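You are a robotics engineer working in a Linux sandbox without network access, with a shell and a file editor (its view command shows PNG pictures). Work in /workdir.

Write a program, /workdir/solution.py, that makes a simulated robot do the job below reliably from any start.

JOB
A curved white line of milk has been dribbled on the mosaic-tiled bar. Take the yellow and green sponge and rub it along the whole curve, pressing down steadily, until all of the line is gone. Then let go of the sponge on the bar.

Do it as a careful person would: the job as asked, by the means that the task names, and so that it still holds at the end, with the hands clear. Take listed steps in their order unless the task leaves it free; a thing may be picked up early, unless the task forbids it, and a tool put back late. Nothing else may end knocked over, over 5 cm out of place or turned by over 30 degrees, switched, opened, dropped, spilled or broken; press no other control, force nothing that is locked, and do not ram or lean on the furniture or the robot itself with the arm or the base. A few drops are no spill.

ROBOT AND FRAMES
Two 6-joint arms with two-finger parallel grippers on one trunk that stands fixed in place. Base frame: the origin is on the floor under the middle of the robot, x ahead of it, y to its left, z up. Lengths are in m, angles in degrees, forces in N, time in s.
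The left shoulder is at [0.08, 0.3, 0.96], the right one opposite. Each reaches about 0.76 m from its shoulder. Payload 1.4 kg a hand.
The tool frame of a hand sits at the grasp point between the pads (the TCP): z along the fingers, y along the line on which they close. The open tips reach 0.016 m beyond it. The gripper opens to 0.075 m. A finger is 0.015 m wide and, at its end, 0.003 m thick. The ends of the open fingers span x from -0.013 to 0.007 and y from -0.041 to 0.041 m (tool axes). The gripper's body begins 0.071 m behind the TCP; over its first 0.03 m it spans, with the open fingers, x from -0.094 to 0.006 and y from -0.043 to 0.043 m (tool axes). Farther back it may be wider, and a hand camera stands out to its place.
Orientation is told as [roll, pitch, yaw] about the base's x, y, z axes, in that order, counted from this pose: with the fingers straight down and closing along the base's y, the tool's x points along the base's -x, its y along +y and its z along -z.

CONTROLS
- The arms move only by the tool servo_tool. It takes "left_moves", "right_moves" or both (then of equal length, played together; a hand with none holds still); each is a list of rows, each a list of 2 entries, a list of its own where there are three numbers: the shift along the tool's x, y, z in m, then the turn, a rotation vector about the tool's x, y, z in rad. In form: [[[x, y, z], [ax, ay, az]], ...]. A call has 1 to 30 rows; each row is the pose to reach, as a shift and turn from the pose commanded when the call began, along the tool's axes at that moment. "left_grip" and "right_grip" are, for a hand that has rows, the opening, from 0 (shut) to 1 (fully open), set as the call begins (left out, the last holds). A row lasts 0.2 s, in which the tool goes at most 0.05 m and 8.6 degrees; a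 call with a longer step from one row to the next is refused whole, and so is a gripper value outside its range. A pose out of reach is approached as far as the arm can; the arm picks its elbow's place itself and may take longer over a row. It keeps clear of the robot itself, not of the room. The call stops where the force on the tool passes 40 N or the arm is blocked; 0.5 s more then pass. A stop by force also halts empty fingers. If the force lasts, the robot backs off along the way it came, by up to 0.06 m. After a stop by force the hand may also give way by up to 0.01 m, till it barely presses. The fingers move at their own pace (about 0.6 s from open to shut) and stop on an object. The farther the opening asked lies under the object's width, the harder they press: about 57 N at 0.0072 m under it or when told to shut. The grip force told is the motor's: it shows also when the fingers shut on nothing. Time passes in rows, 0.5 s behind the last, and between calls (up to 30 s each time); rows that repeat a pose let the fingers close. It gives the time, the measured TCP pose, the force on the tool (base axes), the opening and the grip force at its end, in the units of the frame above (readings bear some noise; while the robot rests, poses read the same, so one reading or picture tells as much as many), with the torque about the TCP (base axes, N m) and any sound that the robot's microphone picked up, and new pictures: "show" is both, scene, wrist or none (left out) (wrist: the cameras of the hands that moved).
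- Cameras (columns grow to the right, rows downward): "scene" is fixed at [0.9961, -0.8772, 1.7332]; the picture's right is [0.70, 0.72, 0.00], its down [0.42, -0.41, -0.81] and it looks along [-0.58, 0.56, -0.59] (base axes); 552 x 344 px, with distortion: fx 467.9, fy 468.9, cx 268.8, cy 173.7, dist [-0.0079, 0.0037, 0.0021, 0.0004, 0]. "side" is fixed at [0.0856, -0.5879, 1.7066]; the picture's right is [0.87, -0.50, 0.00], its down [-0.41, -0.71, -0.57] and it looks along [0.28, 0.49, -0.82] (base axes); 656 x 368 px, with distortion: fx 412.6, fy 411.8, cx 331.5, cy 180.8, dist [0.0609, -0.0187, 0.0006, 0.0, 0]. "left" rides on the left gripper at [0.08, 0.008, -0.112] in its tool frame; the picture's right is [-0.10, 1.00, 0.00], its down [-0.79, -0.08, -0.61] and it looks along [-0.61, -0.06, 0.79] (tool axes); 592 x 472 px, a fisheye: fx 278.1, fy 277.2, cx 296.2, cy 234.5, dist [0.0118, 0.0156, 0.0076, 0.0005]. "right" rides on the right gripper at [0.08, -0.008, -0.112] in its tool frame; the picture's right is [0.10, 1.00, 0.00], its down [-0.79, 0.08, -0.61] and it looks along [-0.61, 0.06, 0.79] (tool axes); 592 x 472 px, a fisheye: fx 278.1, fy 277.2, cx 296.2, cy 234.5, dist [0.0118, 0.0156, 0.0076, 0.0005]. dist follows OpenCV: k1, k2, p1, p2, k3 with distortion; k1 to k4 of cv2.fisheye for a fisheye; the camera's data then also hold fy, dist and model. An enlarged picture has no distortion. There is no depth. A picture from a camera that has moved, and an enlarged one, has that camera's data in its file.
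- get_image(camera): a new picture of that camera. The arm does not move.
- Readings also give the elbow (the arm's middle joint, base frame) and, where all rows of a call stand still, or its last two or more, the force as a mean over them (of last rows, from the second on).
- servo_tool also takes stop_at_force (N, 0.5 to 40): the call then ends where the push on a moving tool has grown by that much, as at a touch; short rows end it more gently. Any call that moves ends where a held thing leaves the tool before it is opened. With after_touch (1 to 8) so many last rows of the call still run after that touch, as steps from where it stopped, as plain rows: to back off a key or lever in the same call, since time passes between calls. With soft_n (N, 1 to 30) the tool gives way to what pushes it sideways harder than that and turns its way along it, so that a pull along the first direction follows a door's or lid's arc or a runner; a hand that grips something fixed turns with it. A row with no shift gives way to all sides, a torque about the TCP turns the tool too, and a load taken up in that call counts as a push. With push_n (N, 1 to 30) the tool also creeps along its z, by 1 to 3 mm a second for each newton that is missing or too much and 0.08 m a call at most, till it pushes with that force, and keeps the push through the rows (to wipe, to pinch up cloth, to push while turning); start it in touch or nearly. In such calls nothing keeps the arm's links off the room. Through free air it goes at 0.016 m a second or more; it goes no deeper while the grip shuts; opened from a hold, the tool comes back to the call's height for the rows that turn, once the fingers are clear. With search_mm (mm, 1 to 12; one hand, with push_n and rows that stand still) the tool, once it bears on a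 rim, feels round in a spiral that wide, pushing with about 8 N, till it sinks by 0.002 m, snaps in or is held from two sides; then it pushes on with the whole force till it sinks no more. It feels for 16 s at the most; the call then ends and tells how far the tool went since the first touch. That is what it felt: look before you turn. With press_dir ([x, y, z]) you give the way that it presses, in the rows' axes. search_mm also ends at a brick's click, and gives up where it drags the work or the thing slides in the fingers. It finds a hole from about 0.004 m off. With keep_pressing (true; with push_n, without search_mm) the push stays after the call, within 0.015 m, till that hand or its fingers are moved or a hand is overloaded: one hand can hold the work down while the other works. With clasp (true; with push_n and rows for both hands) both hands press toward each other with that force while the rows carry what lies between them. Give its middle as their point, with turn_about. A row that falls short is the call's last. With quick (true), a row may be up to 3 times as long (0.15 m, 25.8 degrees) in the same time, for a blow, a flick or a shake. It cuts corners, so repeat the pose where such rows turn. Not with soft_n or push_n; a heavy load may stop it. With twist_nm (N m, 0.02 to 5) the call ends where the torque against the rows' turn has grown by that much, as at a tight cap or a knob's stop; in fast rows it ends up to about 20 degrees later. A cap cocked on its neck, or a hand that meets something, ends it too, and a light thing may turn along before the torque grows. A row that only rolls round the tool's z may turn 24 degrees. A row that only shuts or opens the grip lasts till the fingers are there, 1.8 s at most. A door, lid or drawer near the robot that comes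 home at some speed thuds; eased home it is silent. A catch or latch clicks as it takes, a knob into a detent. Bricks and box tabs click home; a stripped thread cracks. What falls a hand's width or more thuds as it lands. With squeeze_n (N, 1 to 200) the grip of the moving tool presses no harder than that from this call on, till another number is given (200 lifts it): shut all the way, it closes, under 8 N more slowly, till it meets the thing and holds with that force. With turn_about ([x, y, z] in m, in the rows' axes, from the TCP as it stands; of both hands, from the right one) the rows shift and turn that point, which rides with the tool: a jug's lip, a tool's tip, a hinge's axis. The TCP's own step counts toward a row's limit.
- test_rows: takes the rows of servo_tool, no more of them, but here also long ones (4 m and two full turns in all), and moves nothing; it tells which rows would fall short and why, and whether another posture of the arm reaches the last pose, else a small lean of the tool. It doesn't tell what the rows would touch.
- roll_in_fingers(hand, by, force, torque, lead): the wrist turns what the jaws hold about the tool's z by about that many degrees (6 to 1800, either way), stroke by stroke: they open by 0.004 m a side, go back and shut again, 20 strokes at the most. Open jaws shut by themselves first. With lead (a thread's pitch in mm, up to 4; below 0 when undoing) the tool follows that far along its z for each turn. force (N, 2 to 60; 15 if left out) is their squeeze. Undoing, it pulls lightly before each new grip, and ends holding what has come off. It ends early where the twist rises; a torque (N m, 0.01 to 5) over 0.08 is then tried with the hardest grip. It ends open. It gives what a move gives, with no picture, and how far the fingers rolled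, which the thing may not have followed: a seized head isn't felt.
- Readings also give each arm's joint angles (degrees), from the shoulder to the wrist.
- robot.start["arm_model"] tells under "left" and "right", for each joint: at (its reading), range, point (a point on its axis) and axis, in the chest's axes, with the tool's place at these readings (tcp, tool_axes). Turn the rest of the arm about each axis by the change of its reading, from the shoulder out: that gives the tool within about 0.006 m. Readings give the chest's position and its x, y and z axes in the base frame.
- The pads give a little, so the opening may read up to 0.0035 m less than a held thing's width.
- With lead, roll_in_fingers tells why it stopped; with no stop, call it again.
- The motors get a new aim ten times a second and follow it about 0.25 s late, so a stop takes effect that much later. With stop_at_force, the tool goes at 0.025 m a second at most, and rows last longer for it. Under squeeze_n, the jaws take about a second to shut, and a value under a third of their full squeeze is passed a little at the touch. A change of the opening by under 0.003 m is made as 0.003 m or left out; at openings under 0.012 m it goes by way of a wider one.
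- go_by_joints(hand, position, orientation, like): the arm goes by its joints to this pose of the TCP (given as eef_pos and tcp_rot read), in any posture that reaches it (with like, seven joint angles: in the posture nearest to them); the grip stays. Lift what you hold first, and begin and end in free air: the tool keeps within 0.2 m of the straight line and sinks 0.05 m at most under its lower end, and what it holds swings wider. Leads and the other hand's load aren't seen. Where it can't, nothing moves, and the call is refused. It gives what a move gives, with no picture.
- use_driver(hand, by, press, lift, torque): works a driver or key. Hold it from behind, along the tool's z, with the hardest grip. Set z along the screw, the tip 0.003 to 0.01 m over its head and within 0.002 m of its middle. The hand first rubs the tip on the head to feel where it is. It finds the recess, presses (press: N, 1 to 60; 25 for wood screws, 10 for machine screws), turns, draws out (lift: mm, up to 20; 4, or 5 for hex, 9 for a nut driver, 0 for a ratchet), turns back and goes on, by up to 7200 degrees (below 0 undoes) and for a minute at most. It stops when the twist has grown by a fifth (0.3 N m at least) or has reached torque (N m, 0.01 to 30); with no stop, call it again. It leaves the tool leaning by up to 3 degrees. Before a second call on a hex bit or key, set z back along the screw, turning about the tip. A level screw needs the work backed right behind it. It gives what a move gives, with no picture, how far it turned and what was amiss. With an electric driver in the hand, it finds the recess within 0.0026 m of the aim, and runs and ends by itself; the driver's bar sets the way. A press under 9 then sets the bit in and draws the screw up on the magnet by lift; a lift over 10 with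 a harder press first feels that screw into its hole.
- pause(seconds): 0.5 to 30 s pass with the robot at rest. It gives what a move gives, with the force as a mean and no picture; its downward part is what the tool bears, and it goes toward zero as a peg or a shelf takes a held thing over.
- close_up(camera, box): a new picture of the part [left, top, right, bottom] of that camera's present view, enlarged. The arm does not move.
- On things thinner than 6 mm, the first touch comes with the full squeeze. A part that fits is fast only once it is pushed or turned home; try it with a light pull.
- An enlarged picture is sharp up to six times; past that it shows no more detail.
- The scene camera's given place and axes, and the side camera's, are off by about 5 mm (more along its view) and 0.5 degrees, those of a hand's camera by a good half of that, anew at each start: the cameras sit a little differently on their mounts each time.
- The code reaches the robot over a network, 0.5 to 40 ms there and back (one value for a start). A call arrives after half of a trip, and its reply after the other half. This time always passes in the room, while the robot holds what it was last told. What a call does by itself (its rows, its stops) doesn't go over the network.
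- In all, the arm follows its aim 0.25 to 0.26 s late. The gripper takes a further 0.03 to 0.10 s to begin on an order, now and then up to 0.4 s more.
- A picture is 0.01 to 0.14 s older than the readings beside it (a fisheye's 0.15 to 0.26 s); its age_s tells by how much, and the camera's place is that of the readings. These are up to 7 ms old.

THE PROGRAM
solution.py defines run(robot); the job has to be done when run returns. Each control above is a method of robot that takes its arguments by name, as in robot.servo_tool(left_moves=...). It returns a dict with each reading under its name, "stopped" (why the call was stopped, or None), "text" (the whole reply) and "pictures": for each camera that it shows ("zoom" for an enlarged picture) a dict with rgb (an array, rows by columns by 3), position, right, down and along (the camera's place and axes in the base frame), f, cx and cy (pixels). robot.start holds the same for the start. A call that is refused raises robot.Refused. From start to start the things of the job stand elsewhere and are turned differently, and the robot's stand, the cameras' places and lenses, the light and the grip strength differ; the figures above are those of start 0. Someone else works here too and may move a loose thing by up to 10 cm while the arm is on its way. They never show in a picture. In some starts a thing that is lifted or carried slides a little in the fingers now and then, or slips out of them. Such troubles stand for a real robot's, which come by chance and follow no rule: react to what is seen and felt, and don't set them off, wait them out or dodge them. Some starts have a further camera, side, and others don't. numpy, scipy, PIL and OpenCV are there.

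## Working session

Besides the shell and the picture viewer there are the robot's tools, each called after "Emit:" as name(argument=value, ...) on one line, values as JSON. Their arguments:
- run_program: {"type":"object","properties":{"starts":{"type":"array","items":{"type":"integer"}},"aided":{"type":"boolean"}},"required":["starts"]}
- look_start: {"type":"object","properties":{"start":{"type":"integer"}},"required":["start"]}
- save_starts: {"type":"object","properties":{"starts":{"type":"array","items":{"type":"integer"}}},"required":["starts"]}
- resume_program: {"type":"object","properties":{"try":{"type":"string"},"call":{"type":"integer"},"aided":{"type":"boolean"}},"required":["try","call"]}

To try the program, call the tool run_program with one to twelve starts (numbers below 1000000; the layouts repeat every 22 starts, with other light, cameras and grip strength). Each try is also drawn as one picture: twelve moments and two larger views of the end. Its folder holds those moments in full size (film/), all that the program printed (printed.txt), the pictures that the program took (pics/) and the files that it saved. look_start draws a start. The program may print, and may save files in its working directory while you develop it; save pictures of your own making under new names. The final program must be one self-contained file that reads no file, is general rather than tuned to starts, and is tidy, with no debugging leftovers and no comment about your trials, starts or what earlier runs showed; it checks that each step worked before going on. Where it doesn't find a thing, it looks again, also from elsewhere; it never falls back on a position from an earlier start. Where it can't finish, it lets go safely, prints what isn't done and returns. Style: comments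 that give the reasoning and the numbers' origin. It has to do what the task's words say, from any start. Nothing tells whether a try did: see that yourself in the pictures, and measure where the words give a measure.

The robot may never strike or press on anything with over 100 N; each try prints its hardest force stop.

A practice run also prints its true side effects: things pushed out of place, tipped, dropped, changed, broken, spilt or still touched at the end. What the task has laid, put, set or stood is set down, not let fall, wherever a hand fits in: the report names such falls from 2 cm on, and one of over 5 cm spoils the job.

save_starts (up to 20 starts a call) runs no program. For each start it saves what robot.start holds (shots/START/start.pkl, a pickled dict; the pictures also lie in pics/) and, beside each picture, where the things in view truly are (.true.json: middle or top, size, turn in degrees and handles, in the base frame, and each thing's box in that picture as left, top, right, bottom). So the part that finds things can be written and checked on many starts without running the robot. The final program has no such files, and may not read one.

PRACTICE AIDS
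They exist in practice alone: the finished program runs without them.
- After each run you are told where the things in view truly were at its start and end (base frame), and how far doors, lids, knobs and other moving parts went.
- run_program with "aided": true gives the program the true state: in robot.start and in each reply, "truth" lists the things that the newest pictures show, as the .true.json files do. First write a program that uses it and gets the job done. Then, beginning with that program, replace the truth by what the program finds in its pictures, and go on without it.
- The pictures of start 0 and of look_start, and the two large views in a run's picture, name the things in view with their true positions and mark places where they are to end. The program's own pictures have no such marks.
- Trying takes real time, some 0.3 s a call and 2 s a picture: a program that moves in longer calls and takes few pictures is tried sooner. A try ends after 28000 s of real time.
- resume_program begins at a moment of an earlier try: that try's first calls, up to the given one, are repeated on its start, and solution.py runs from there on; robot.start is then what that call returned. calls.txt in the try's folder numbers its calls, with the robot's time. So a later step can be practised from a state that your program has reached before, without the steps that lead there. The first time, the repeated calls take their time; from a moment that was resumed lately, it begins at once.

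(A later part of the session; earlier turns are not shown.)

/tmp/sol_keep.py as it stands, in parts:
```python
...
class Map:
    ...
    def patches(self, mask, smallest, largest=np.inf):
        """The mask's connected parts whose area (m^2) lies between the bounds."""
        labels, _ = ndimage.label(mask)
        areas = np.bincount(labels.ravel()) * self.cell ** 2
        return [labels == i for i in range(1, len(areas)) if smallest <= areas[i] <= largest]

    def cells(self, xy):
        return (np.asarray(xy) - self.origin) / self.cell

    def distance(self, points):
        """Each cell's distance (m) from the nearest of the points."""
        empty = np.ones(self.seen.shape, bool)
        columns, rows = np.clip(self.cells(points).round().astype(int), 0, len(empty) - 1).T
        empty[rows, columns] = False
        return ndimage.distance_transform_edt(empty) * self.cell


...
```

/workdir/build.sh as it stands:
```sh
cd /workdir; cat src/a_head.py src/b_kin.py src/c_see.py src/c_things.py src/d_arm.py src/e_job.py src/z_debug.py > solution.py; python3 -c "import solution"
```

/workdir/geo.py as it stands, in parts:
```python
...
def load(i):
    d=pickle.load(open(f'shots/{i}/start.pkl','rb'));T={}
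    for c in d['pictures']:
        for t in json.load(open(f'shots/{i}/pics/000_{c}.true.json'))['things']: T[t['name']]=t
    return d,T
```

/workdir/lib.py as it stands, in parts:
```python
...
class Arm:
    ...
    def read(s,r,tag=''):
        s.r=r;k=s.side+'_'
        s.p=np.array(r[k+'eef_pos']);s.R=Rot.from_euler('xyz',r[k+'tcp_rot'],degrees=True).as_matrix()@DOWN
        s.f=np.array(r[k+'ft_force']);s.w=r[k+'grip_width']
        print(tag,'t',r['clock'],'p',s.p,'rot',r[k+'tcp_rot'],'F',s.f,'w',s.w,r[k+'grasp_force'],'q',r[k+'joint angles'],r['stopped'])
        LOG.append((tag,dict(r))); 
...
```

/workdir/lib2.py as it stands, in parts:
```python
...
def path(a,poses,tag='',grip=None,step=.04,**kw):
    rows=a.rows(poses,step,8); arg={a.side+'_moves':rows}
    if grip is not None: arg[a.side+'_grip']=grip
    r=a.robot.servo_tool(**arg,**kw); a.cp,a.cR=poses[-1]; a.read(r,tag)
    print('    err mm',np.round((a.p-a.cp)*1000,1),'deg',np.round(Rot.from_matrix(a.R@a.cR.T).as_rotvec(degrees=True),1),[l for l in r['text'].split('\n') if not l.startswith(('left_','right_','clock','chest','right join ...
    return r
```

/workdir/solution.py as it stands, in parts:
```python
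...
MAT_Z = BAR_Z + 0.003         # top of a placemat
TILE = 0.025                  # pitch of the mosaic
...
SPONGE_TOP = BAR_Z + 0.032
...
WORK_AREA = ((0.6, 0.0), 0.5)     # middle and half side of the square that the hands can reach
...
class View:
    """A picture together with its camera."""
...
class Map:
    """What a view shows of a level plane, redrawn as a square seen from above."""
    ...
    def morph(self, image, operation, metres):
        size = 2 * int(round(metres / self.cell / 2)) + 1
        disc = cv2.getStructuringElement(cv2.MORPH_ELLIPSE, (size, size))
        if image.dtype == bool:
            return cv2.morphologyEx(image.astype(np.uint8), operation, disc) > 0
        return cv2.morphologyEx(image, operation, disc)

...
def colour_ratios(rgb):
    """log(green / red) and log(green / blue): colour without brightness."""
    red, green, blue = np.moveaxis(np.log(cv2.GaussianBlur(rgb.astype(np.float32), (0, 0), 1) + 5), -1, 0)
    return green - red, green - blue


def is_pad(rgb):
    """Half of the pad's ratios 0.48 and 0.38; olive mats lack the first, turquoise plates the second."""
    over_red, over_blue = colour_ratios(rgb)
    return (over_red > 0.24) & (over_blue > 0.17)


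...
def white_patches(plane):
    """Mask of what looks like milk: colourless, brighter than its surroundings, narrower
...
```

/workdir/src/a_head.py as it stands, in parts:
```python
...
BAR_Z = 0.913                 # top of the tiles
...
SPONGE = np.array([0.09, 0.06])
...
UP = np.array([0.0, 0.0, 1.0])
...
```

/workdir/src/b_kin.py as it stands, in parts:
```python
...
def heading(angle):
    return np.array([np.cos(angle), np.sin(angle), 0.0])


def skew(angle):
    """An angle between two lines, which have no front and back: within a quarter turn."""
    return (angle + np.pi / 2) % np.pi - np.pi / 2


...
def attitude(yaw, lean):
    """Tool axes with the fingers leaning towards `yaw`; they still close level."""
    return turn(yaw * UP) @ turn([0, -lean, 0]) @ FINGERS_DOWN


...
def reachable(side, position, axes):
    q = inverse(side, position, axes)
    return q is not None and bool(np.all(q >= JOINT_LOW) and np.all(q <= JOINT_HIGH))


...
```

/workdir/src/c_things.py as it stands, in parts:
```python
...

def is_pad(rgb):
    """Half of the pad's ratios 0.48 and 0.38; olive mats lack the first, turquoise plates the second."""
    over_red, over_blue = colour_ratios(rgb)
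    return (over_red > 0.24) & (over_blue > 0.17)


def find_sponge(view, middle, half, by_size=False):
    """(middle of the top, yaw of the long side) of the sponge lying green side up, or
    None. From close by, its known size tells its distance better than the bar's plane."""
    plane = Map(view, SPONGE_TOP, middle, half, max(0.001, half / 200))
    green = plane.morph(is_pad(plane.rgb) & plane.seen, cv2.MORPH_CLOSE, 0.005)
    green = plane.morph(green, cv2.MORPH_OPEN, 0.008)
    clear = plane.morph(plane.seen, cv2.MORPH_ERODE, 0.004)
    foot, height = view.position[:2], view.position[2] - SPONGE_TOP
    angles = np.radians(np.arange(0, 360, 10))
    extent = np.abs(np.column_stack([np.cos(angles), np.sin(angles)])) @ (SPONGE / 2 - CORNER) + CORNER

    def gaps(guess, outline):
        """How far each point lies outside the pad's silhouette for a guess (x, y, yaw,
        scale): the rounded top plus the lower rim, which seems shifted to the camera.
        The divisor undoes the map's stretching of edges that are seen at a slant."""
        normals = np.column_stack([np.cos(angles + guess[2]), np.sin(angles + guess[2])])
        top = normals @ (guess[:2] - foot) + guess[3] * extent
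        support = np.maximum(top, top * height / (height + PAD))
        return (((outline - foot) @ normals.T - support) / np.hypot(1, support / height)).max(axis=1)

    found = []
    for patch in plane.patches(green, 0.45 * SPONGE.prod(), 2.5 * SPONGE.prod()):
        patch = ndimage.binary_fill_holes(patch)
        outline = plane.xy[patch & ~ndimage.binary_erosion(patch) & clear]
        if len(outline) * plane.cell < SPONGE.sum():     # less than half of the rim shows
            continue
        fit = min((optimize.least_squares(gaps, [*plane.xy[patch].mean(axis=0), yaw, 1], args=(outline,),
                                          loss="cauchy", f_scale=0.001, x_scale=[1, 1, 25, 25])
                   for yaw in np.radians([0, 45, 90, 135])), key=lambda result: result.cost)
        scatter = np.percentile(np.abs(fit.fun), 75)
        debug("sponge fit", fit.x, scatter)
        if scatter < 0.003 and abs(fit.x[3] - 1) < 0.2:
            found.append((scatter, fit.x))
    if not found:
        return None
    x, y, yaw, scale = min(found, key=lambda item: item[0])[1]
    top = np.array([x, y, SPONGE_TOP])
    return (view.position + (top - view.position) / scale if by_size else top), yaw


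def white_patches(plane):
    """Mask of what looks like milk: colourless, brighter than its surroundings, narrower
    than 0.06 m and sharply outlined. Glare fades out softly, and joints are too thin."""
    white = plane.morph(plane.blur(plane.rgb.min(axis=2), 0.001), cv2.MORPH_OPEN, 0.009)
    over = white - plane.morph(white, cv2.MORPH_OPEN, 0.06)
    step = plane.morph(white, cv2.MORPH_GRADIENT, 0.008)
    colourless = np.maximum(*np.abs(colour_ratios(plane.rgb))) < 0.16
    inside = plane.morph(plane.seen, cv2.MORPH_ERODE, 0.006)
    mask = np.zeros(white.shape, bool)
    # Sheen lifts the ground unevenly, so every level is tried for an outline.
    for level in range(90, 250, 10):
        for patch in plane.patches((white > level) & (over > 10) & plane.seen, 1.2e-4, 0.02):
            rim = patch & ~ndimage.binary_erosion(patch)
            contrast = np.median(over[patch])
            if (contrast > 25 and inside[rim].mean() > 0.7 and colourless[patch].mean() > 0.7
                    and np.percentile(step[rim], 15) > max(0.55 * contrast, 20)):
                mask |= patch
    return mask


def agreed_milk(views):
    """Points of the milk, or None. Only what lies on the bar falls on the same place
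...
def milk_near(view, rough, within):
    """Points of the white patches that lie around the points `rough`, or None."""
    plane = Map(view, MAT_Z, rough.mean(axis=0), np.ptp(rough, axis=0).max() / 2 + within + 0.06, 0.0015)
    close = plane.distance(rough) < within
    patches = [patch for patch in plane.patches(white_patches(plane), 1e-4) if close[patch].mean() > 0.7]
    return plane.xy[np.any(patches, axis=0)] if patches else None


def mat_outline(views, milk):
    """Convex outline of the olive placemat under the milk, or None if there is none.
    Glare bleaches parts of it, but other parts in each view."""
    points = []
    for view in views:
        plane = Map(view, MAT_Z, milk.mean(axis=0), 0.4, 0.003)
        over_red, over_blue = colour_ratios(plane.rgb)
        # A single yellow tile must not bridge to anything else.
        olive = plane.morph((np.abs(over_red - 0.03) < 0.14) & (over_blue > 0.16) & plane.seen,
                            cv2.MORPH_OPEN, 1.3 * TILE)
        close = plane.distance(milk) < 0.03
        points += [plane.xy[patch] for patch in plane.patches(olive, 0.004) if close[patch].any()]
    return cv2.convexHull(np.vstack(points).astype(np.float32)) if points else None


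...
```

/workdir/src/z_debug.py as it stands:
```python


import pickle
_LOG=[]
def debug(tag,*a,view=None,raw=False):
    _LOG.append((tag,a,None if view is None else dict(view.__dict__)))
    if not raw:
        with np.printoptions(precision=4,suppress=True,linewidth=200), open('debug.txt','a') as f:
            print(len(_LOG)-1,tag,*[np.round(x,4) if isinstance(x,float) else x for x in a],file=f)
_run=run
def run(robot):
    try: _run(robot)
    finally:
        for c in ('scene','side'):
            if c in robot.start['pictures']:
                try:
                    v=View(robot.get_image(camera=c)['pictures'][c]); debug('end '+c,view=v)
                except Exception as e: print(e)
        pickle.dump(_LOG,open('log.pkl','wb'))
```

View /workdir/v/a.png

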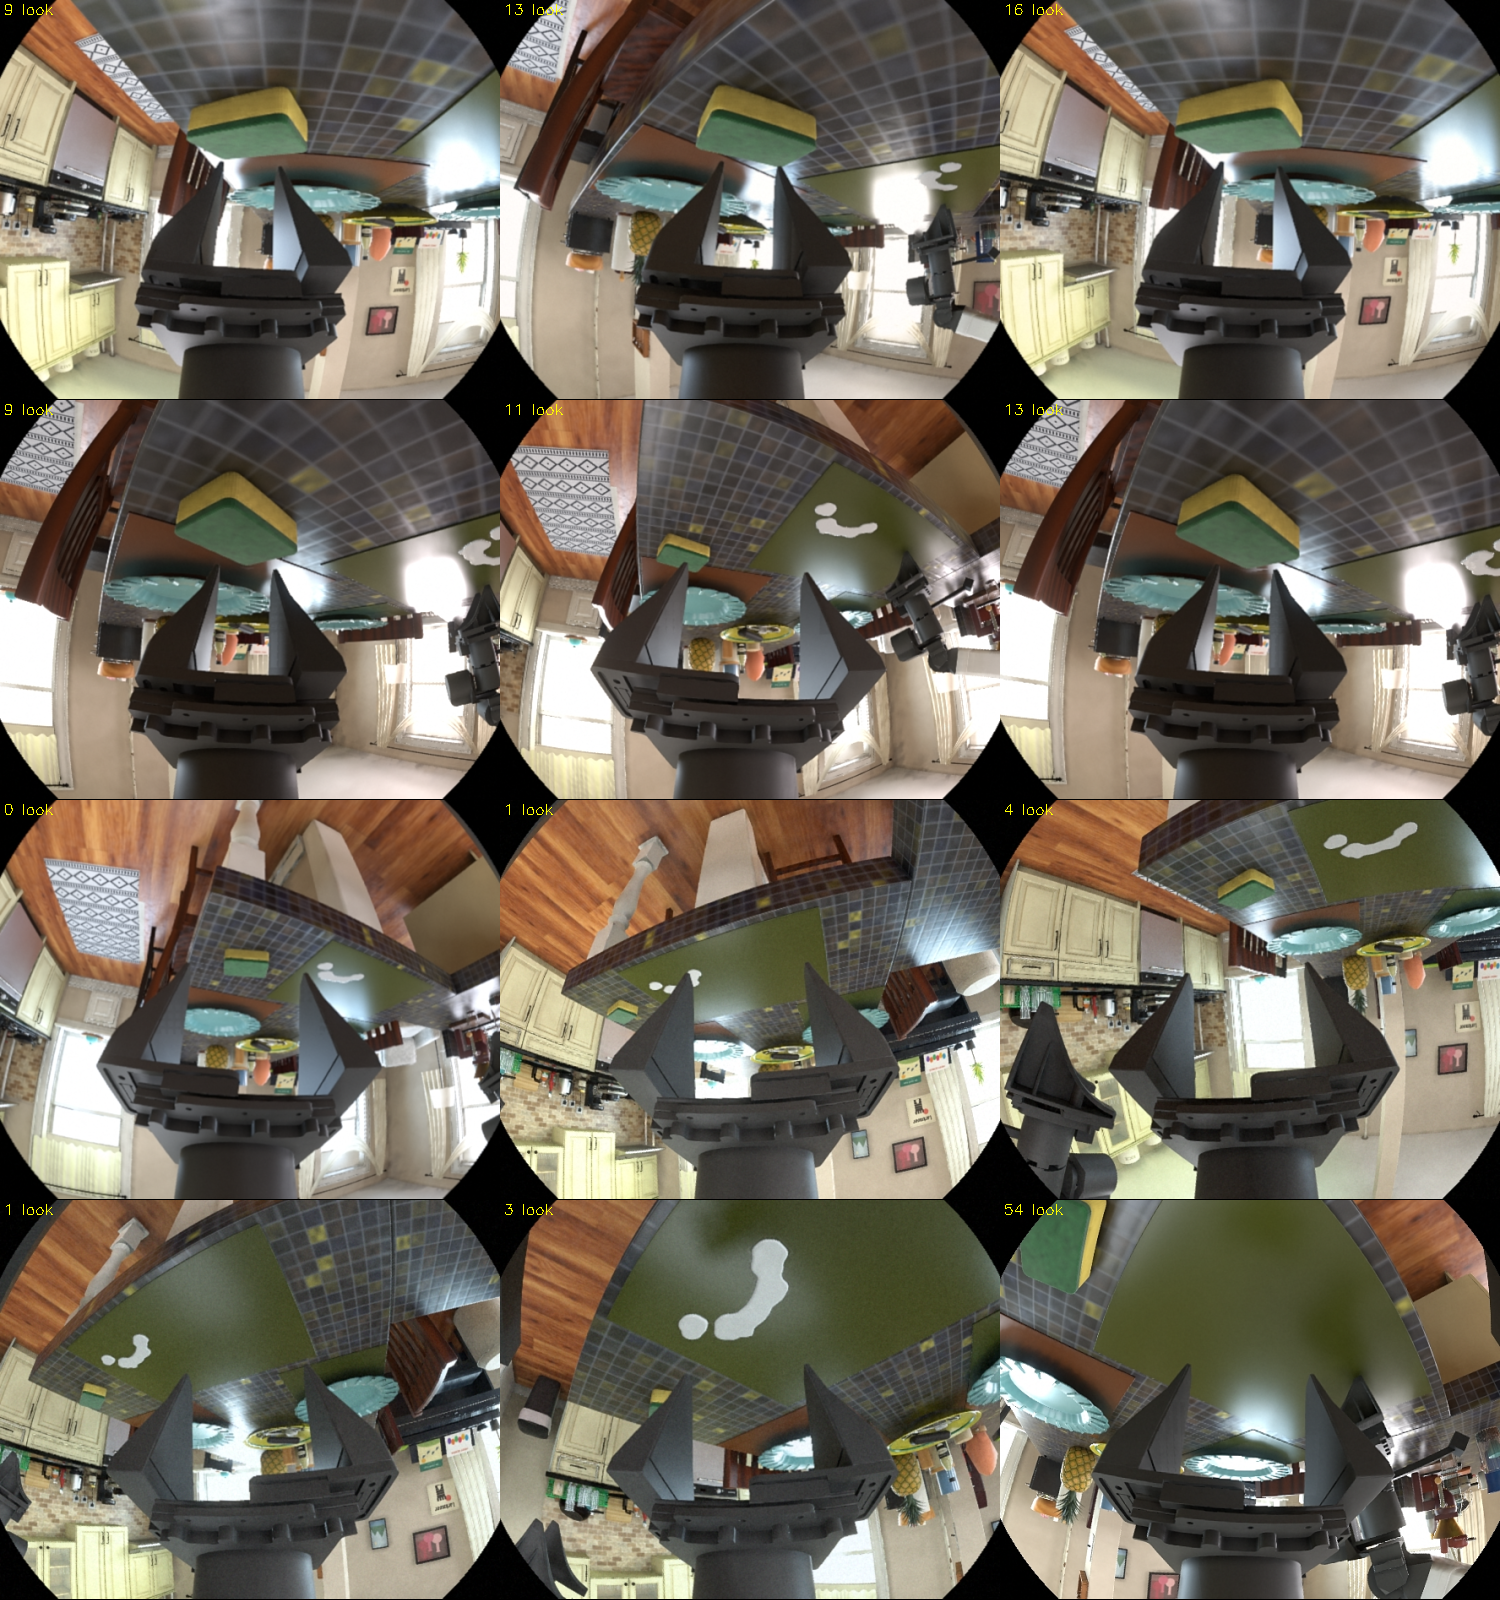

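```bash
cd /workdir; cat > off.py <<'E'
import pickle,cv2,numpy as np,solution as S
from solution import *
S.debug=lambda *a,**k: print(*[np.round(x,4) if isinstance(x,(float,np.ndarray)) else x for x in a])
def log(run): return pickle.load(open(f'runs/{run}/log.pkl','rb'))
def mk(d):
    v=View.__new__(View); v.__dict__.update(d); return v
def start_views(run):
    import json,os
    out=[]
    for c in ('scene','side'):
        f=f'runs/{run}/pics/000_{c}'
        if os.path.exists(f+'.png'):
            j=json.load(open(f+'.json')); j['rgb']=cv2.imread(f+'.png')[...,::-1].copy(); out.append(View(j))
    return out
def show(ims,n,w=400,out='v/a.png'):
    ims=[cv2.resize(np.clip(i,0,255).astype(np.uint8)[...,::-1],(w,w),interpolation=cv2.INTER_AREA) for i in ims]
    while len(ims)%n: ims.append(ims[0]*0)
    cv2.imwrite(out,np.vstack([np.hstack(ims[k:k+n]) for k in range(0,len(ims),n)]))
def over(pl,mask,col=(255,0,0)):
    im=pl.rgb.copy(); im[~pl.seen]*=.4; im[mask&~ndimage.binary_erosion(mask)]=col; return im
E
cat > t6.py <<'E'
from off import *
ims=[]
for run,i,c in [('013_start9',9,(.634,-.136)),('013_start9',16,(.634,-.136)),('013_start13',9,(.623,-.32)),('013_start13',13,(.623,-.32))]:
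    v=mk(log(run)[i][2]); pl=Map(v,SPONGE_TOP,c,.2,.001); print(v.position)
    ims.append(over(pl,is_pad(pl.rgb)&pl.seen))
L=log('013_start1')
for v in [mk(L[0][2]),mk(L[1][2])]+start_views('013_start1'):
    pl=Map(v,MAT_Z,*WORK_AREA,.002); ims.append(over(pl,white_patches(pl)))
while len(ims)%4: ims.append(ims[0]*0)
L=log('013_start0')
for i in (0,1,3,6):
    pl=Map(mk(L[i][2]),MAT_Z,(.44,0),.4,.003); r,b=colour_ratios(pl.rgb)
    ims.append(over(pl,pl.morph((np.abs(r-.03)<.14)&(b>.16)&pl.seen,cv2.MORPH_OPEN,1.3*TILE)))
show(ims,4)
E
python3 t6.py
```

```text
[ 0.44557996 -0.10695246  1.02363565]
[ 0.45268829 -0.10483531  1.01229484]
[ 0.47563298 -0.41714895  1.04820781]
[ 0.4769686  -0.41676166  1.04412071]
```

View /workdir/v/a.png

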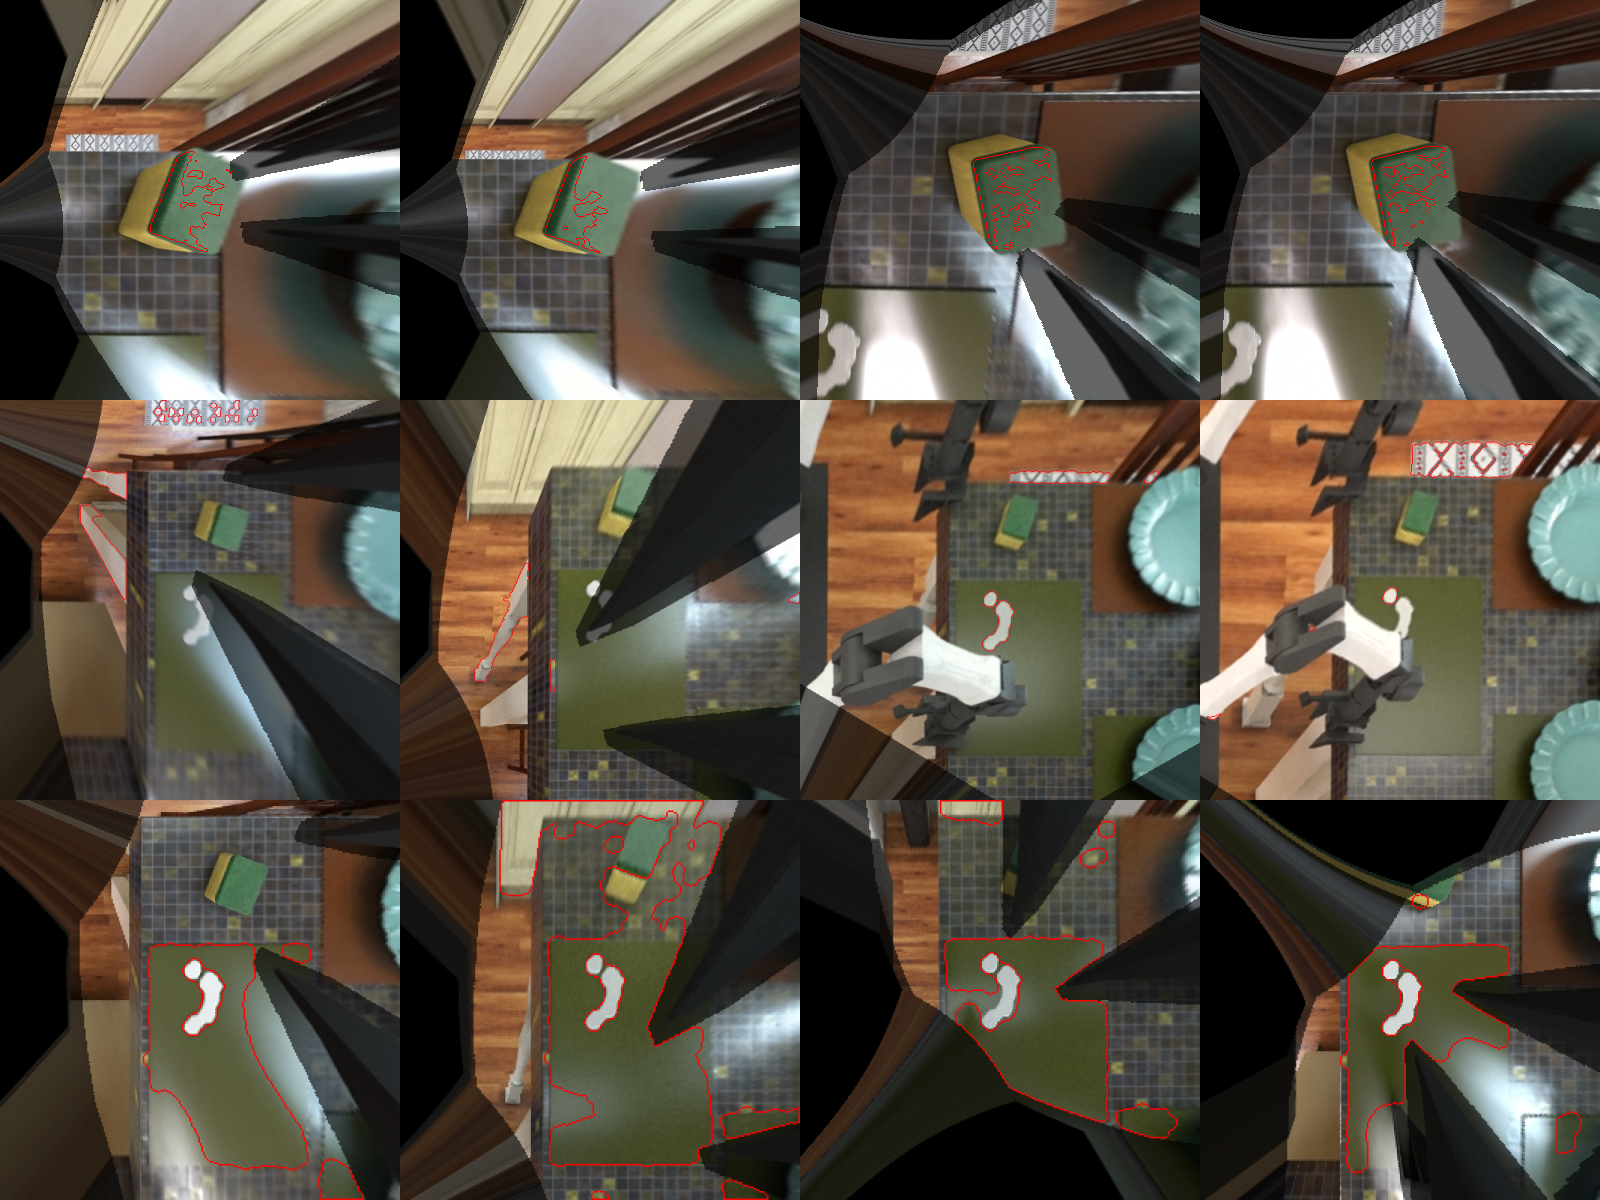

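```bash
cd /workdir; cat > t7.py <<'E'
from off import *
ims=[]
for run,i,c in [('013_start9',9,(.634,-.136)),('013_start9',16,(.634,-.136)),('013_start13',9,(.623,-.32)),('013_start0',9,(.49,-.244))]:
    v=mk(log(run)[i][2]); pl=Map(v,SPONGE_TOP,c,.12,.001); r,b=colour_ratios(pl.rgb); m=np.minimum(r,b)
    ins=pl.distance([c])<.022
    print(np.percentile(r[ins],[5,50,95]).round(2),np.percentile(b[ins],[5,50,95]).round(2),np.median(pl.rgb[ins],axis=0))
    ims.append(pl.rgb); ims.append(np.dstack([m*800]*3)); 
    e=np.minimum(pl.rgb[...,1]-pl.rgb[...,0],pl.rgb[...,1]-pl.rgb[...,2]); ims.append(np.dstack([e*8]*3))
    ims.append(over(pl,(r>.13)&(b>.09)))
show(ims,4)
L=log('013_start0')
for i in (0,1,3,6):
    pl=Map(mk(L[i][2]),MAT_Z,(.44,0),.4,.003); r,b=colour_ratios(pl.rgb)
    mat=(np.abs(pl.xy-[.495,.107])<[.15,.21]).all(-1)&pl.seen; tl=(np.abs(pl.xy-[.5,-.24])<[.15,.1]).all(-1)&pl.seen
    print(i,np.percentile(b[mat],[10,30,50,90]).round(2),np.percentile(b[tl],[50,75,90]).round(2))
for lean in (.5,.6,.65,.7):
    print(lean,[(z,reachable('right',np.array([.33,-.3,z]),attitude(.3,lean))) for z in (1.15,1.2,1.25,1.3)])
E
python3 t7.py
```

```text
[0.22 0.25 0.27] [0.19 0.21 0.23] [105. 135. 109.]
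[0.21 0.23 0.25] [0.18 0.19 0.21] [107. 136. 111.]
[0.23 0.26 0.33] [0.25 0.27 0.33] [72. 93. 70.]
[0.42 0.49 0.53] [0.34 0.38 0.41] [59. 99. 66.]
0 [0.04 0.17 0.31 0.43] [0.02 0.12 0.35]
1 [0.17 0.3  0.41 0.62] [0.19 0.23 0.36]
3 [0.14 0.36 0.48 0.64] [0.13 0.17 0.21]
6 [0.01 0.15 0.38 0.64] [0.   0.07 0.33]
0.5 [(1.15, False), (1.2, False), (1.25, False), (1.3, False)]
0.6 [(1.15, True), (1.2, False), (1.25, False), (1.3, False)]
0.65 [(1.15, True), (1.2, False), (1.25, False), (1.3, False)]
0.7 [(1.15, True), (1.2, False), (1.25, False), (1.3, False)]
```

View /workdir/v/a.png

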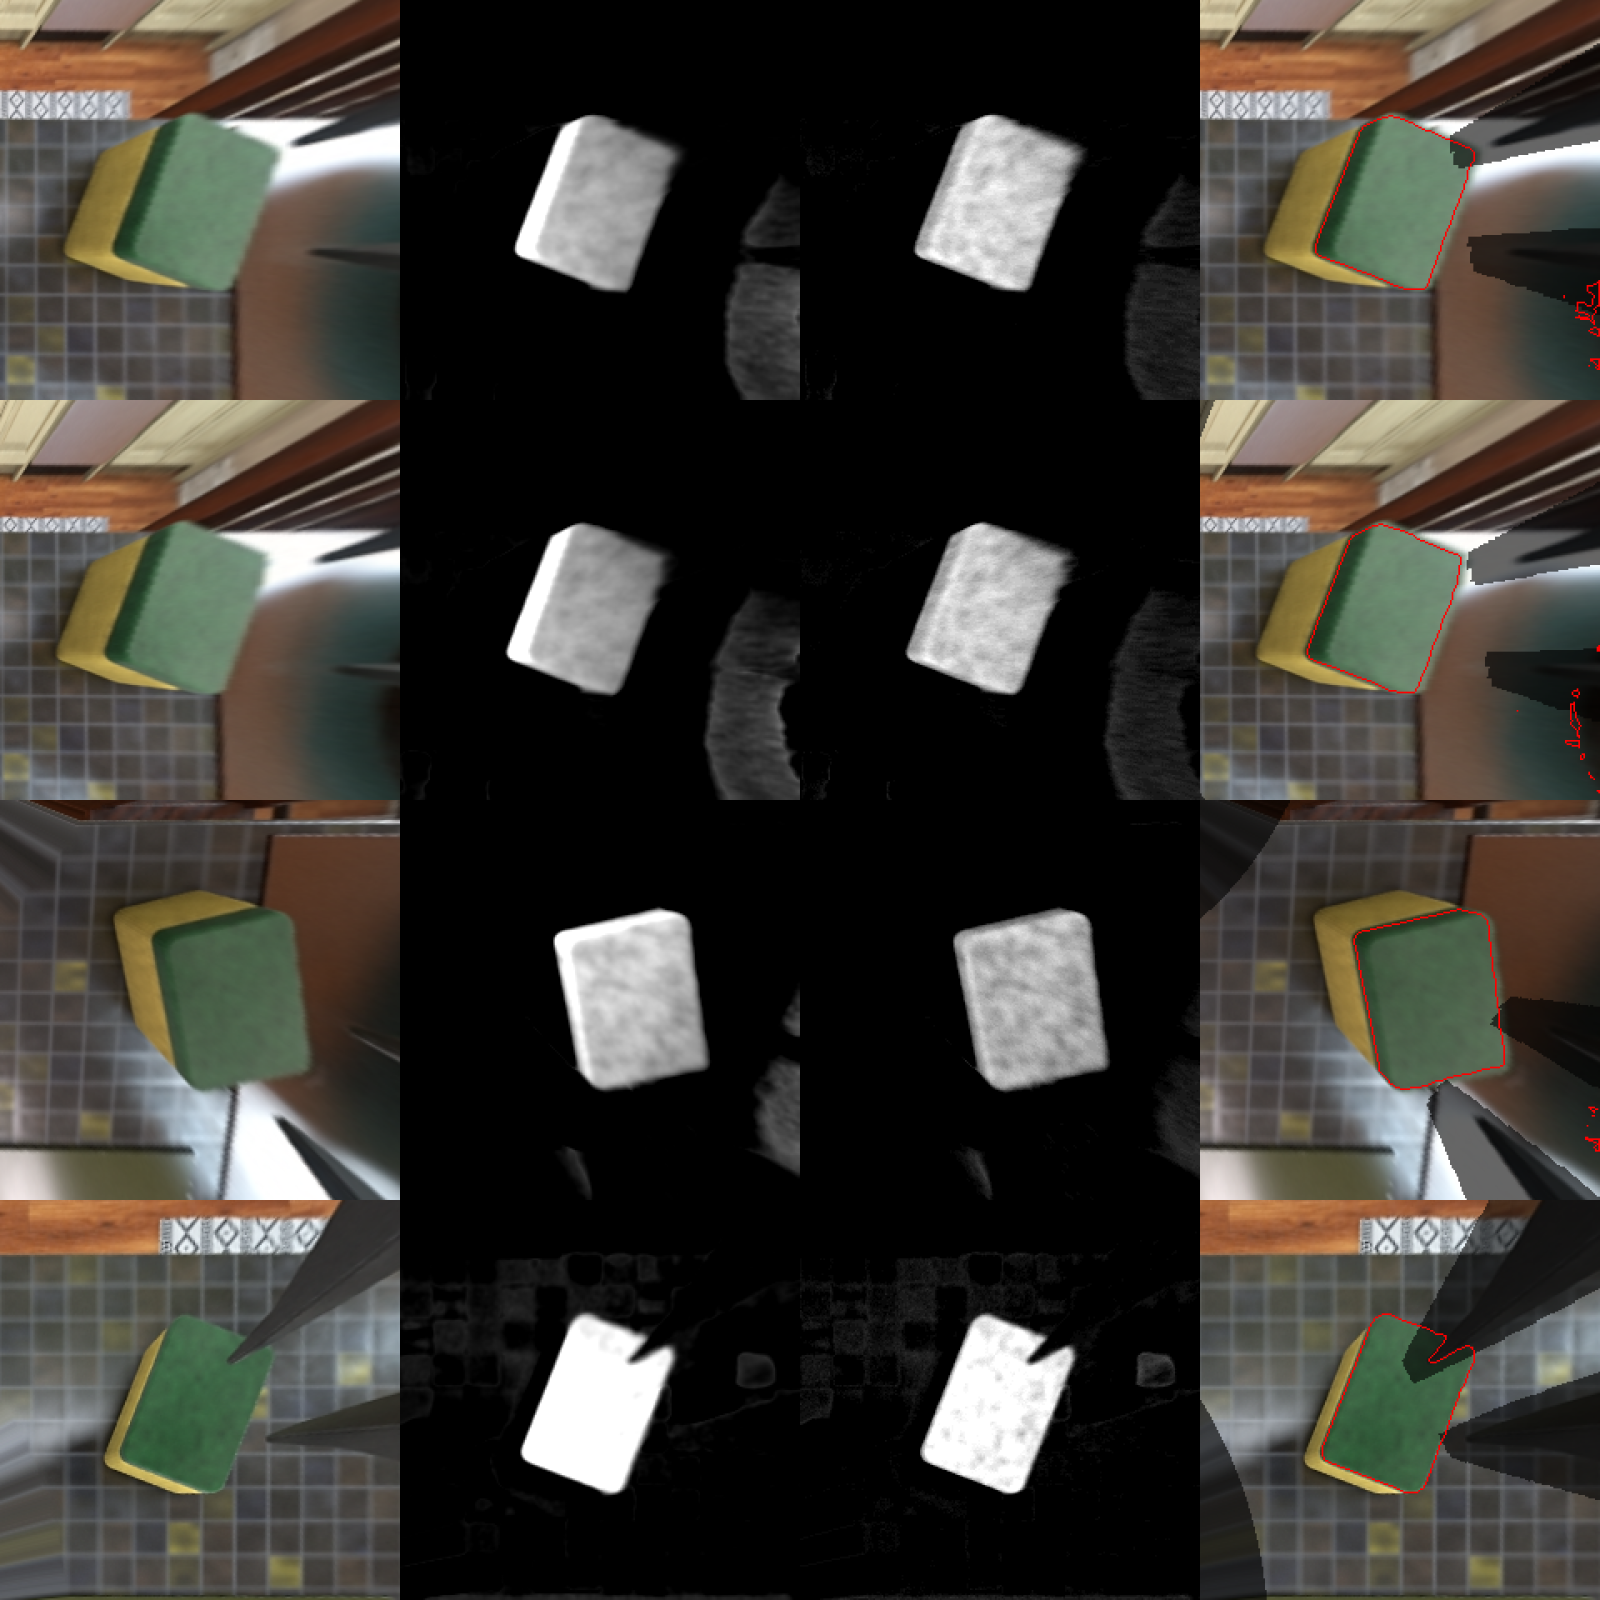

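```bash
cd /workdir; cat t4.py | head -30; python3 -c "
import pickle
L=pickle.load(open('v/views.pkl','rb'));print(type(L),len(L)); 
k=list(L)[0] if isinstance(L,dict) else 0; print(k,type(L[k]), L[k].keys() if isinstance(L[k],dict) else L[k])"
```

```text
from t1 import *
DBG=[]
exec(open('src/c_things.py').read())
V=pickle.load(open('v/views.pkl','rb'))
def mk(d):
    v=View.__new__(View); v.__dict__=d; return v
if __name__=='__main__':
  ims=[]
  for s,D in V.items():
    S=[t for t in D['truth'] if t['name']=='sponge'][0]; c=np.array(S['corners'])[:,:2]; e=max([c[1]-c[0],c[2]-c[1]],key=np.linalg.norm); yaw=np.arctan2(e[1],e[0])
    line=s; t0=time.time()
    for k in('scene','surveyright','spongeright'):
        f=find_sponge(mk(D[k]),[.55,-.05],.45) if k!='spongeright' else find_sponge(mk(D[k]),S['centre'],.15)
        line+=' | none' if f is None else ' | %s %.1f sc%.1f s%.3f'%(np.round((f[0]-S['centre'][:2])*1000),(np.degrees(f[1]-yaw)+90)%180-90,DBG[-1][0]*1000,DBG[-1][1])
    print(line,'%.1f'%(time.time()-t0))
    row=[]
    for k in('scene','surveyright','surveyleft'):
        P=Map(mk(D[k]),MAT_Z,[.58,0],.36,.002); m=white_patches(P); im=(P.rgb*P.seen[...,None]).astype(np.uint8); im[m]=(255,0,0); row.append(cv2.resize(im,(200,200),interpolation=cv2.INTER_AREA))
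    ims.append(np.hstack(row))
  cv2.imwrite('v/a.png',np.vstack([np.hstack(ims[k:k+3]) for k in range(0,12,3)])[...,::-1])
<class 'dict'> 12
start1 <class 'dict'> dict_keys(['truth', 'scene', 'surveyright', 'surveyleft', 'closeright', 'closeleft', 'spongeright'])
```

```bash
cd /workdir; python3 - <<'E'
p='src/c_things.py'; s=open(p).read()
a=s.index('def is_pad'); b=s.index('def find_sponge')
s=s[:a]+'''def pad_patches(plane):
    """Candidates for the sponge's green pad. Olive mats lack its excess over red, turquoise
    plates that over blue. Both ratios are 0.4 from above, but sheen halves them at a slant
    and the cameras' colour cast adds up to 0.08, so several levels are tried."""
    greenness = np.minimum(*colour_ratios(plane.rgb))
    for level in (0.1, 0.15, 0.21):
        green = plane.morph((greenness > level) & plane.seen, cv2.MORPH_CLOSE, 0.005)
        green = plane.morph(green, cv2.MORPH_OPEN, 0.008)
        yield from map(ndimage.binary_fill_holes, plane.patches(green, 0.45 * SPONGE.prod(), 2.5 * SPONGE.prod()))


'''+s[b:]
s=s.replace('''    green = plane.morph(is_pad(plane.rgb) & plane.seen, cv2.MORPH_CLOSE, 0.005)
    green = plane.morph(green, cv2.MORPH_OPEN, 0.008)
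    clear''','''    clear''')
s=s.replace('''    for patch in plane.patches(green, 0.45 * SPONGE.prod(), 2.5 * SPONGE.prod()):
        patch = ndimage.binary_fill_holes(patch)
''','''    for patch in pad_patches(plane):
''')
s=s.replace('''            found.append((scatter, fit.x))''','''            found.append((scatter + 0.01 * abs(fit.x[3] - 1), fit.x))''')
s=s.replace('''    than 0.06 m and sharply outlined. Glare fades out softly, and joints are too thin."""''','''    than 0.06 m and sharply outlined. Glare fades out softly, joints are too thin, and
    white things below the bar show against the reddish floor."""''')
s=s.replace('''    colourless = np.maximum(*np.abs(colour_ratios(plane.rgb))) < 0.16
''','''    over_red, over_blue = colour_ratios(plane.rgb)
    colourless = np.maximum(np.abs(over_red), np.abs(over_blue)) < 0.16
    near_floor = plane.morph((over_red < -0.25) & plane.seen, cv2.MORPH_DILATE, 0.016)
''')
s=s.replace('''and colourless[patch].mean() > 0.7
                    and np''','''and colourless[patch].mean() > 0.7
                    and near_floor[rim].mean() < 0.15 and np''')
s=s.replace('''close[patch].mean() > 0.7]''','''close[patch].any()]''')
s=s.replace('''def mat_outline(views, milk):''','''def mat_outline(views, milk, LEVEL=0.25):''').replace('(over_blue > 0.16) & plane.seen','(over_blue > LEVEL) & plane.seen')
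open(p,'w').write(s)
E
sh build.sh; cat > t8.py <<'E'
from off import *
S.debug=lambda *a,**k: D_.append(a)
D_=[]
V=pickle.load(open('v/views.pkl','rb'))
import time
for s,D in V.items():
    T={t['name']:t for t in D['truth']}; sp=T['sponge']; c=np.array(sp['corners'])[:,:2]; e=max([c[1]-c[0],c[2]-c[1]],key=np.linalg.norm); yaw=np.arctan2(e[1],e[0])
    M=np.array(T['placemat']['centre'][:2]); line=s.ljust(8); t0=time.time()
    for k in('scene','surveyright','spongeright'):
        f=find_sponge(mk(D[k]),*WORK_AREA) if k!='spongeright' else find_sponge(mk(D[k]),sp['centre'],.2,True)
        line+=' | none' if f is None else ' | %s %.1f'%(np.round((f[0]-sp['centre']-[0,0,.016])*1000).astype(int),np.degrees(skew(f[1]-yaw)))
    r=agreed_milk([mk(D[k]) for k in('scene','surveyright','surveyleft')])
    line+=' milk %s %s'%(np.round(r.mean(0)-M,3),np.round(np.ptp(r,axis=0),3)) if r is not None else 'NO MILK'
    print(line,'%.1f'%(time.time()-t0))
    for side in('right','left'):
        m=milk_near(mk(D['close'+side]),r,.03); line='     %s %s'%(side,None if m is None else np.round(np.ptp(m,axis=0),3))
        for lv in(.16,.22,.28):
            o=mat_outline([mk(D['close'+side]),mk(D['survey'+side])],r,lv)
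            line+=' %s'%(None if o is None else np.round(np.r_[(M-[.16,.2225])-o[:,0].min(0),o[:,0].max(0)-(M+[.16,.2225])]*1000).astype(int))
        print(line)
for run,i,c in [('013_start9',9,(.634,-.136)),('013_start9',16,(.634,-.136)),('013_start13',9,(.623,-.32)),('013_start0',9,(.49,-.244))]:
    D_.clear(); print(find_sponge(mk(log(run)[i][2]),c,.2,True),[(np.round(d[1],3).tolist(),round(d[2],4)) for d in D_])
L=log('013_start1'); r=agreed_milk([mk(L[0][2]),mk(L[1][2])]+start_views('013_start1')); print(None if r is None else (r.mean(0),np.ptp(r,axis=0)))
E
python3 t8.py
```

```text
start1   | none | [10 -2  0] -0.5 | [ 7 -1 -1] -0.5 milk [-0.045 -0.119] [0.084 0.154] 1.5
     right [0.077 0.15 ] [12  6  7 11] [3 3 4 5] [0 0 4 2]
     left [0.077 0.15 ] [  6 135  10   5] [ 3 15  7 -1] [ 3 12  1 -4]
start10  | [-4 -3  0] 0.2 | [5 5 0] -0.5 | [-1 -6  0] -1.2 milk [-0.054 -0.117] [0.09  0.156] 1.6
     right [0.072 0.104] [ 6  4  7 16] [ 0  1  1 10] [-3  1  1  7]
     left [0.076 0.13 ] [ 0 22  4  1] [-3  4  4  1] [  -6    1    1 -119]
start13  | [4 6 0] -0.8 | [ 3 -1  0] -1.6 | [ 2 -9  4] -0.2 milk [-0.047 -0.116] [0.082 0.152] 1.7
     right [0.075 0.122] [11  5  2 15] [5 2 2 9] [ 5 -1 -1  3]
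     left [0.077 0.147] [ 8 89  8  9] [ 5 17  5  6] [2 5 2 3]
start15  | [4 6 0] 1.1 | [14  0  0] 0.1 | [12 -3  1] 0.3 milk [-0.045 -0.116] [0.082 0.154] 1.3
     right [0.072 0.122] [ 3  3 13 11] [ 3  0 10  8] [ 0  0 10  5]
     left [0.075 0.148] [ 0 60 10  8] [-3  6  7  5] [ -6   0   4 -73]
start16  | none | [11  3  0] 1.1 | [3 2 5] 0.0 milk [-0.048 -0.118] [0.086 0.156] 1.6
     right [0.075 0.146] [12  4 10 13] [3 1 7 7] [0 1 4 1]
     left [0.078 0.124] [-6 13 16  4] [-6 13 13  1] [-9 10 10 -2]
start18  | [0 7 0] 0.4 | [12 -2  0] 0.3 | [ 8  1 -1] 0.2 milk [-0.048 -0.118] [0.086 0.156] 1.5
     right [0.074 0.123] [ 3 11 13  9] [ 3  5 10  6] [ 0  2 10  0]
     left [0.078 0.15 ] [ 69 296  28   6] [ 6 29  7  3] [ 0 17  4  0]
start2   | none | [15  2  0] 0.7 | [13  3  4] -0.7 milk [-0.05  -0.117] [0.086 0.152] 1.6
     right [0.075 0.144] [11  1  8  7] [ 8 -2  5  1] [ 5 -2 -1 -2]
     left [0.077 0.12 ] [-1 25  5  4] [-4  4  5  1] [-4  1  2  1]
start29  | [-1  1  0] 1.2 | [5 0 0] -0.1 | [1 0 4] 0.1 milk [-0.05  -0.116] [0.082 0.154] 1.4
     right [0.072 0.116] [14  6  8 14] [8 3 5 8] [2 0 2 5]
     left [0.078 0.135] [  2 294  20  11] [ 2 63  8  8] [2 6 8 5]
start3   | [-8 -1  0] 0.4 | [0 2 0] 0.1 | [-1 -2  3] -0.2 milk [-0.054 -0.117] [0.092 0.156] 1.6
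     right [0.074 0.12 ] [12  1  4 13] [ 9  1  1 10] [6 1 1 1]
     left [0.077 0.148] [  6 148  10   7] [ 0 19  7  4] [ 0 13  4  4]
start4   | [15 12  0] -0.6 | [12 -4  0] 1.3 | [ 5 -2  5] 0.2 milk [-0.044 -0.11 ] [0.088 0.164] 1.4
     right [0.075 0.148] [32  6 14 11] [ 2  3 11  8] [2 0 8 5]
     left [0.077 0.149] [ 5 96  5  8] [ 2 24  2  5] [2 6 2 2]
start6   | [ 6 15  0] -0.4 | [13  5  0] -0.3 | [11  0 -1] -0.2 milk [-0.044 -0.117] [0.082 0.158] 1.7
     right [0.074 0.113] [ 2  4 11 16] [-1 -2 11 10] [-4 -2  8  4]
     left [0.075 0.148] [ 14 295  35   7] [ 5 70  8  4] [ 5 22  5  1]
start9   | [ 6 -4  0] 0.2 | [14  2  0] -0.2 | [1 2 2] 0.6 milk [-0.049 -0.117] [0.084 0.156] 1.7
     right [0.077 0.152] [16  0  9 23] [ 7 -3  6 17] [ 4 -3  3 11]
     left [0.075 0.138] [1 9 6 5] [-2  6  3  2] [-2  3  0 -1]
(array([ 0.63766977, -0.13553475,  0.94525148]), np.float64(1.9413448046712865)) [([0.638, -0.136, 1.941, 1.003], np.float64(0.0007)), ([0.638, -0.135, 1.941, 0.975], np.float64(0.0007)), ([0.621, -0.124, 1.912, 0.597], np.float64(0.0049))]
(array([ 0.63867452, -0.1332095 ,  0.94281607]), np.float64(1.9383400949292322)) [([0.633, -0.132, 1.938, 0.969], np.float64(0.0008)), ([0.632, -0.132, 1.94, 0.94], np.float64(0.0015))]
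(array([ 0.63073062, -0.32468246,  0.95413016]), np.float64(1.380595029137526)) [([0.647, -0.313, 1.386, 1.159], np.float64(0.0028)), ([0.646, -0.316, 1.381, 1.097], np.float64(0.0028)), ([0.642, -0.318, 1.383, 1.002], np.float64(0.0039))]
(array([ 0.48857648, -0.24206236,  0.94649874]), np.float64(1.940473689374791)) [([0.49, -0.243, 1.938, 1.04], np.float64(0.0004)), ([0.49, -0.243, 1.939, 1.027], np.float64(0.0005)), ([0.49, -0.243, 1.94, 1.011], np.float64(0.0004))]
(array([ 0.57735814, -0.00544651]), array([0.05 , 0.054]))
```

```bash
cd /workdir; cat > t9.py <<'E'
from off import *
ims=[]
for run,i,c in [('013_start13',9,(.623,-.32)),('013_start13',13,(.623,-.32)),('013_start13',21,(.623,-.32))]:
    v=mk(log(run)[i][2]); pl=Map(v,SPONGE_TOP,c,.1,.0005); f=find_sponge(v,c,.2)
    print(v.position,f)
    im=pl.rgb.copy(); im[~pl.seen]*=.5
    if f:
        top,yaw=f
        for z in (0,.008,.032):
            C=np.array([top+sx*.045*heading(yaw)+sy*.03*heading(yaw+np.pi/2)-z*UP for sx,sy in((1,1),(1,-1),(-1,-1),(-1,1))])
            C=v.position+(C-v.position)*(v.position[2]-SPONGE_TOP)/(v.position[2]-C[:,2:])
            cv2.polylines(im,[pl.cells(C[:,:2]).astype(np.int32)],True,(255,0,0),1)
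    ims.append(im)
    pl=Map(v,BAR_Z,np.array(c)-[.05,0],.15,.0005); im=pl.rgb*1.5; im[::50]=255; im[:,::50]=255; ims.append(im)
show(ims,2,600)
E
python3 t9.py
```

```text
sponge fit [ 0.6474 -0.3133  1.3857  1.1595] 0.0028
sponge fit [ 0.6458 -0.3157  1.3806  1.097 ] 0.0028
sponge fit [ 0.6425 -0.3182  1.3827  1.0024] 0.0039
[ 0.47563298 -0.41714895  1.04820781] (array([ 0.64578272, -0.31570866,  0.945     ]), np.float64(1.380595029137526))
sponge fit [ 0.6445 -0.316   1.3742  1.1248] 0.0017
sponge fit [ 0.6433 -0.3176  1.3835  1.0796] 0.0019
sponge fit [ 0.6436 -0.3171  1.3613  1.0687] 0.0045
[ 0.4769686  -0.41676166  1.04412071] (array([ 0.64331643, -0.31755739,  0.945     ]), np.float64(1.3835298830779743))
sponge fit [ 0.6483 -0.3126  1.3767  1.1922] 0.0023
sponge fit [ 0.6461 -0.3195  1.4553  1.1068] 0.0025
sponge fit [ 0.6369 -0.3246  1.3977  0.8621] 0.0066
[ 0.4754759  -0.41342502  1.04319519] (array([ 0.64607942, -0.31952801,  0.945     ]), np.float64(1.4552965072988313))
```

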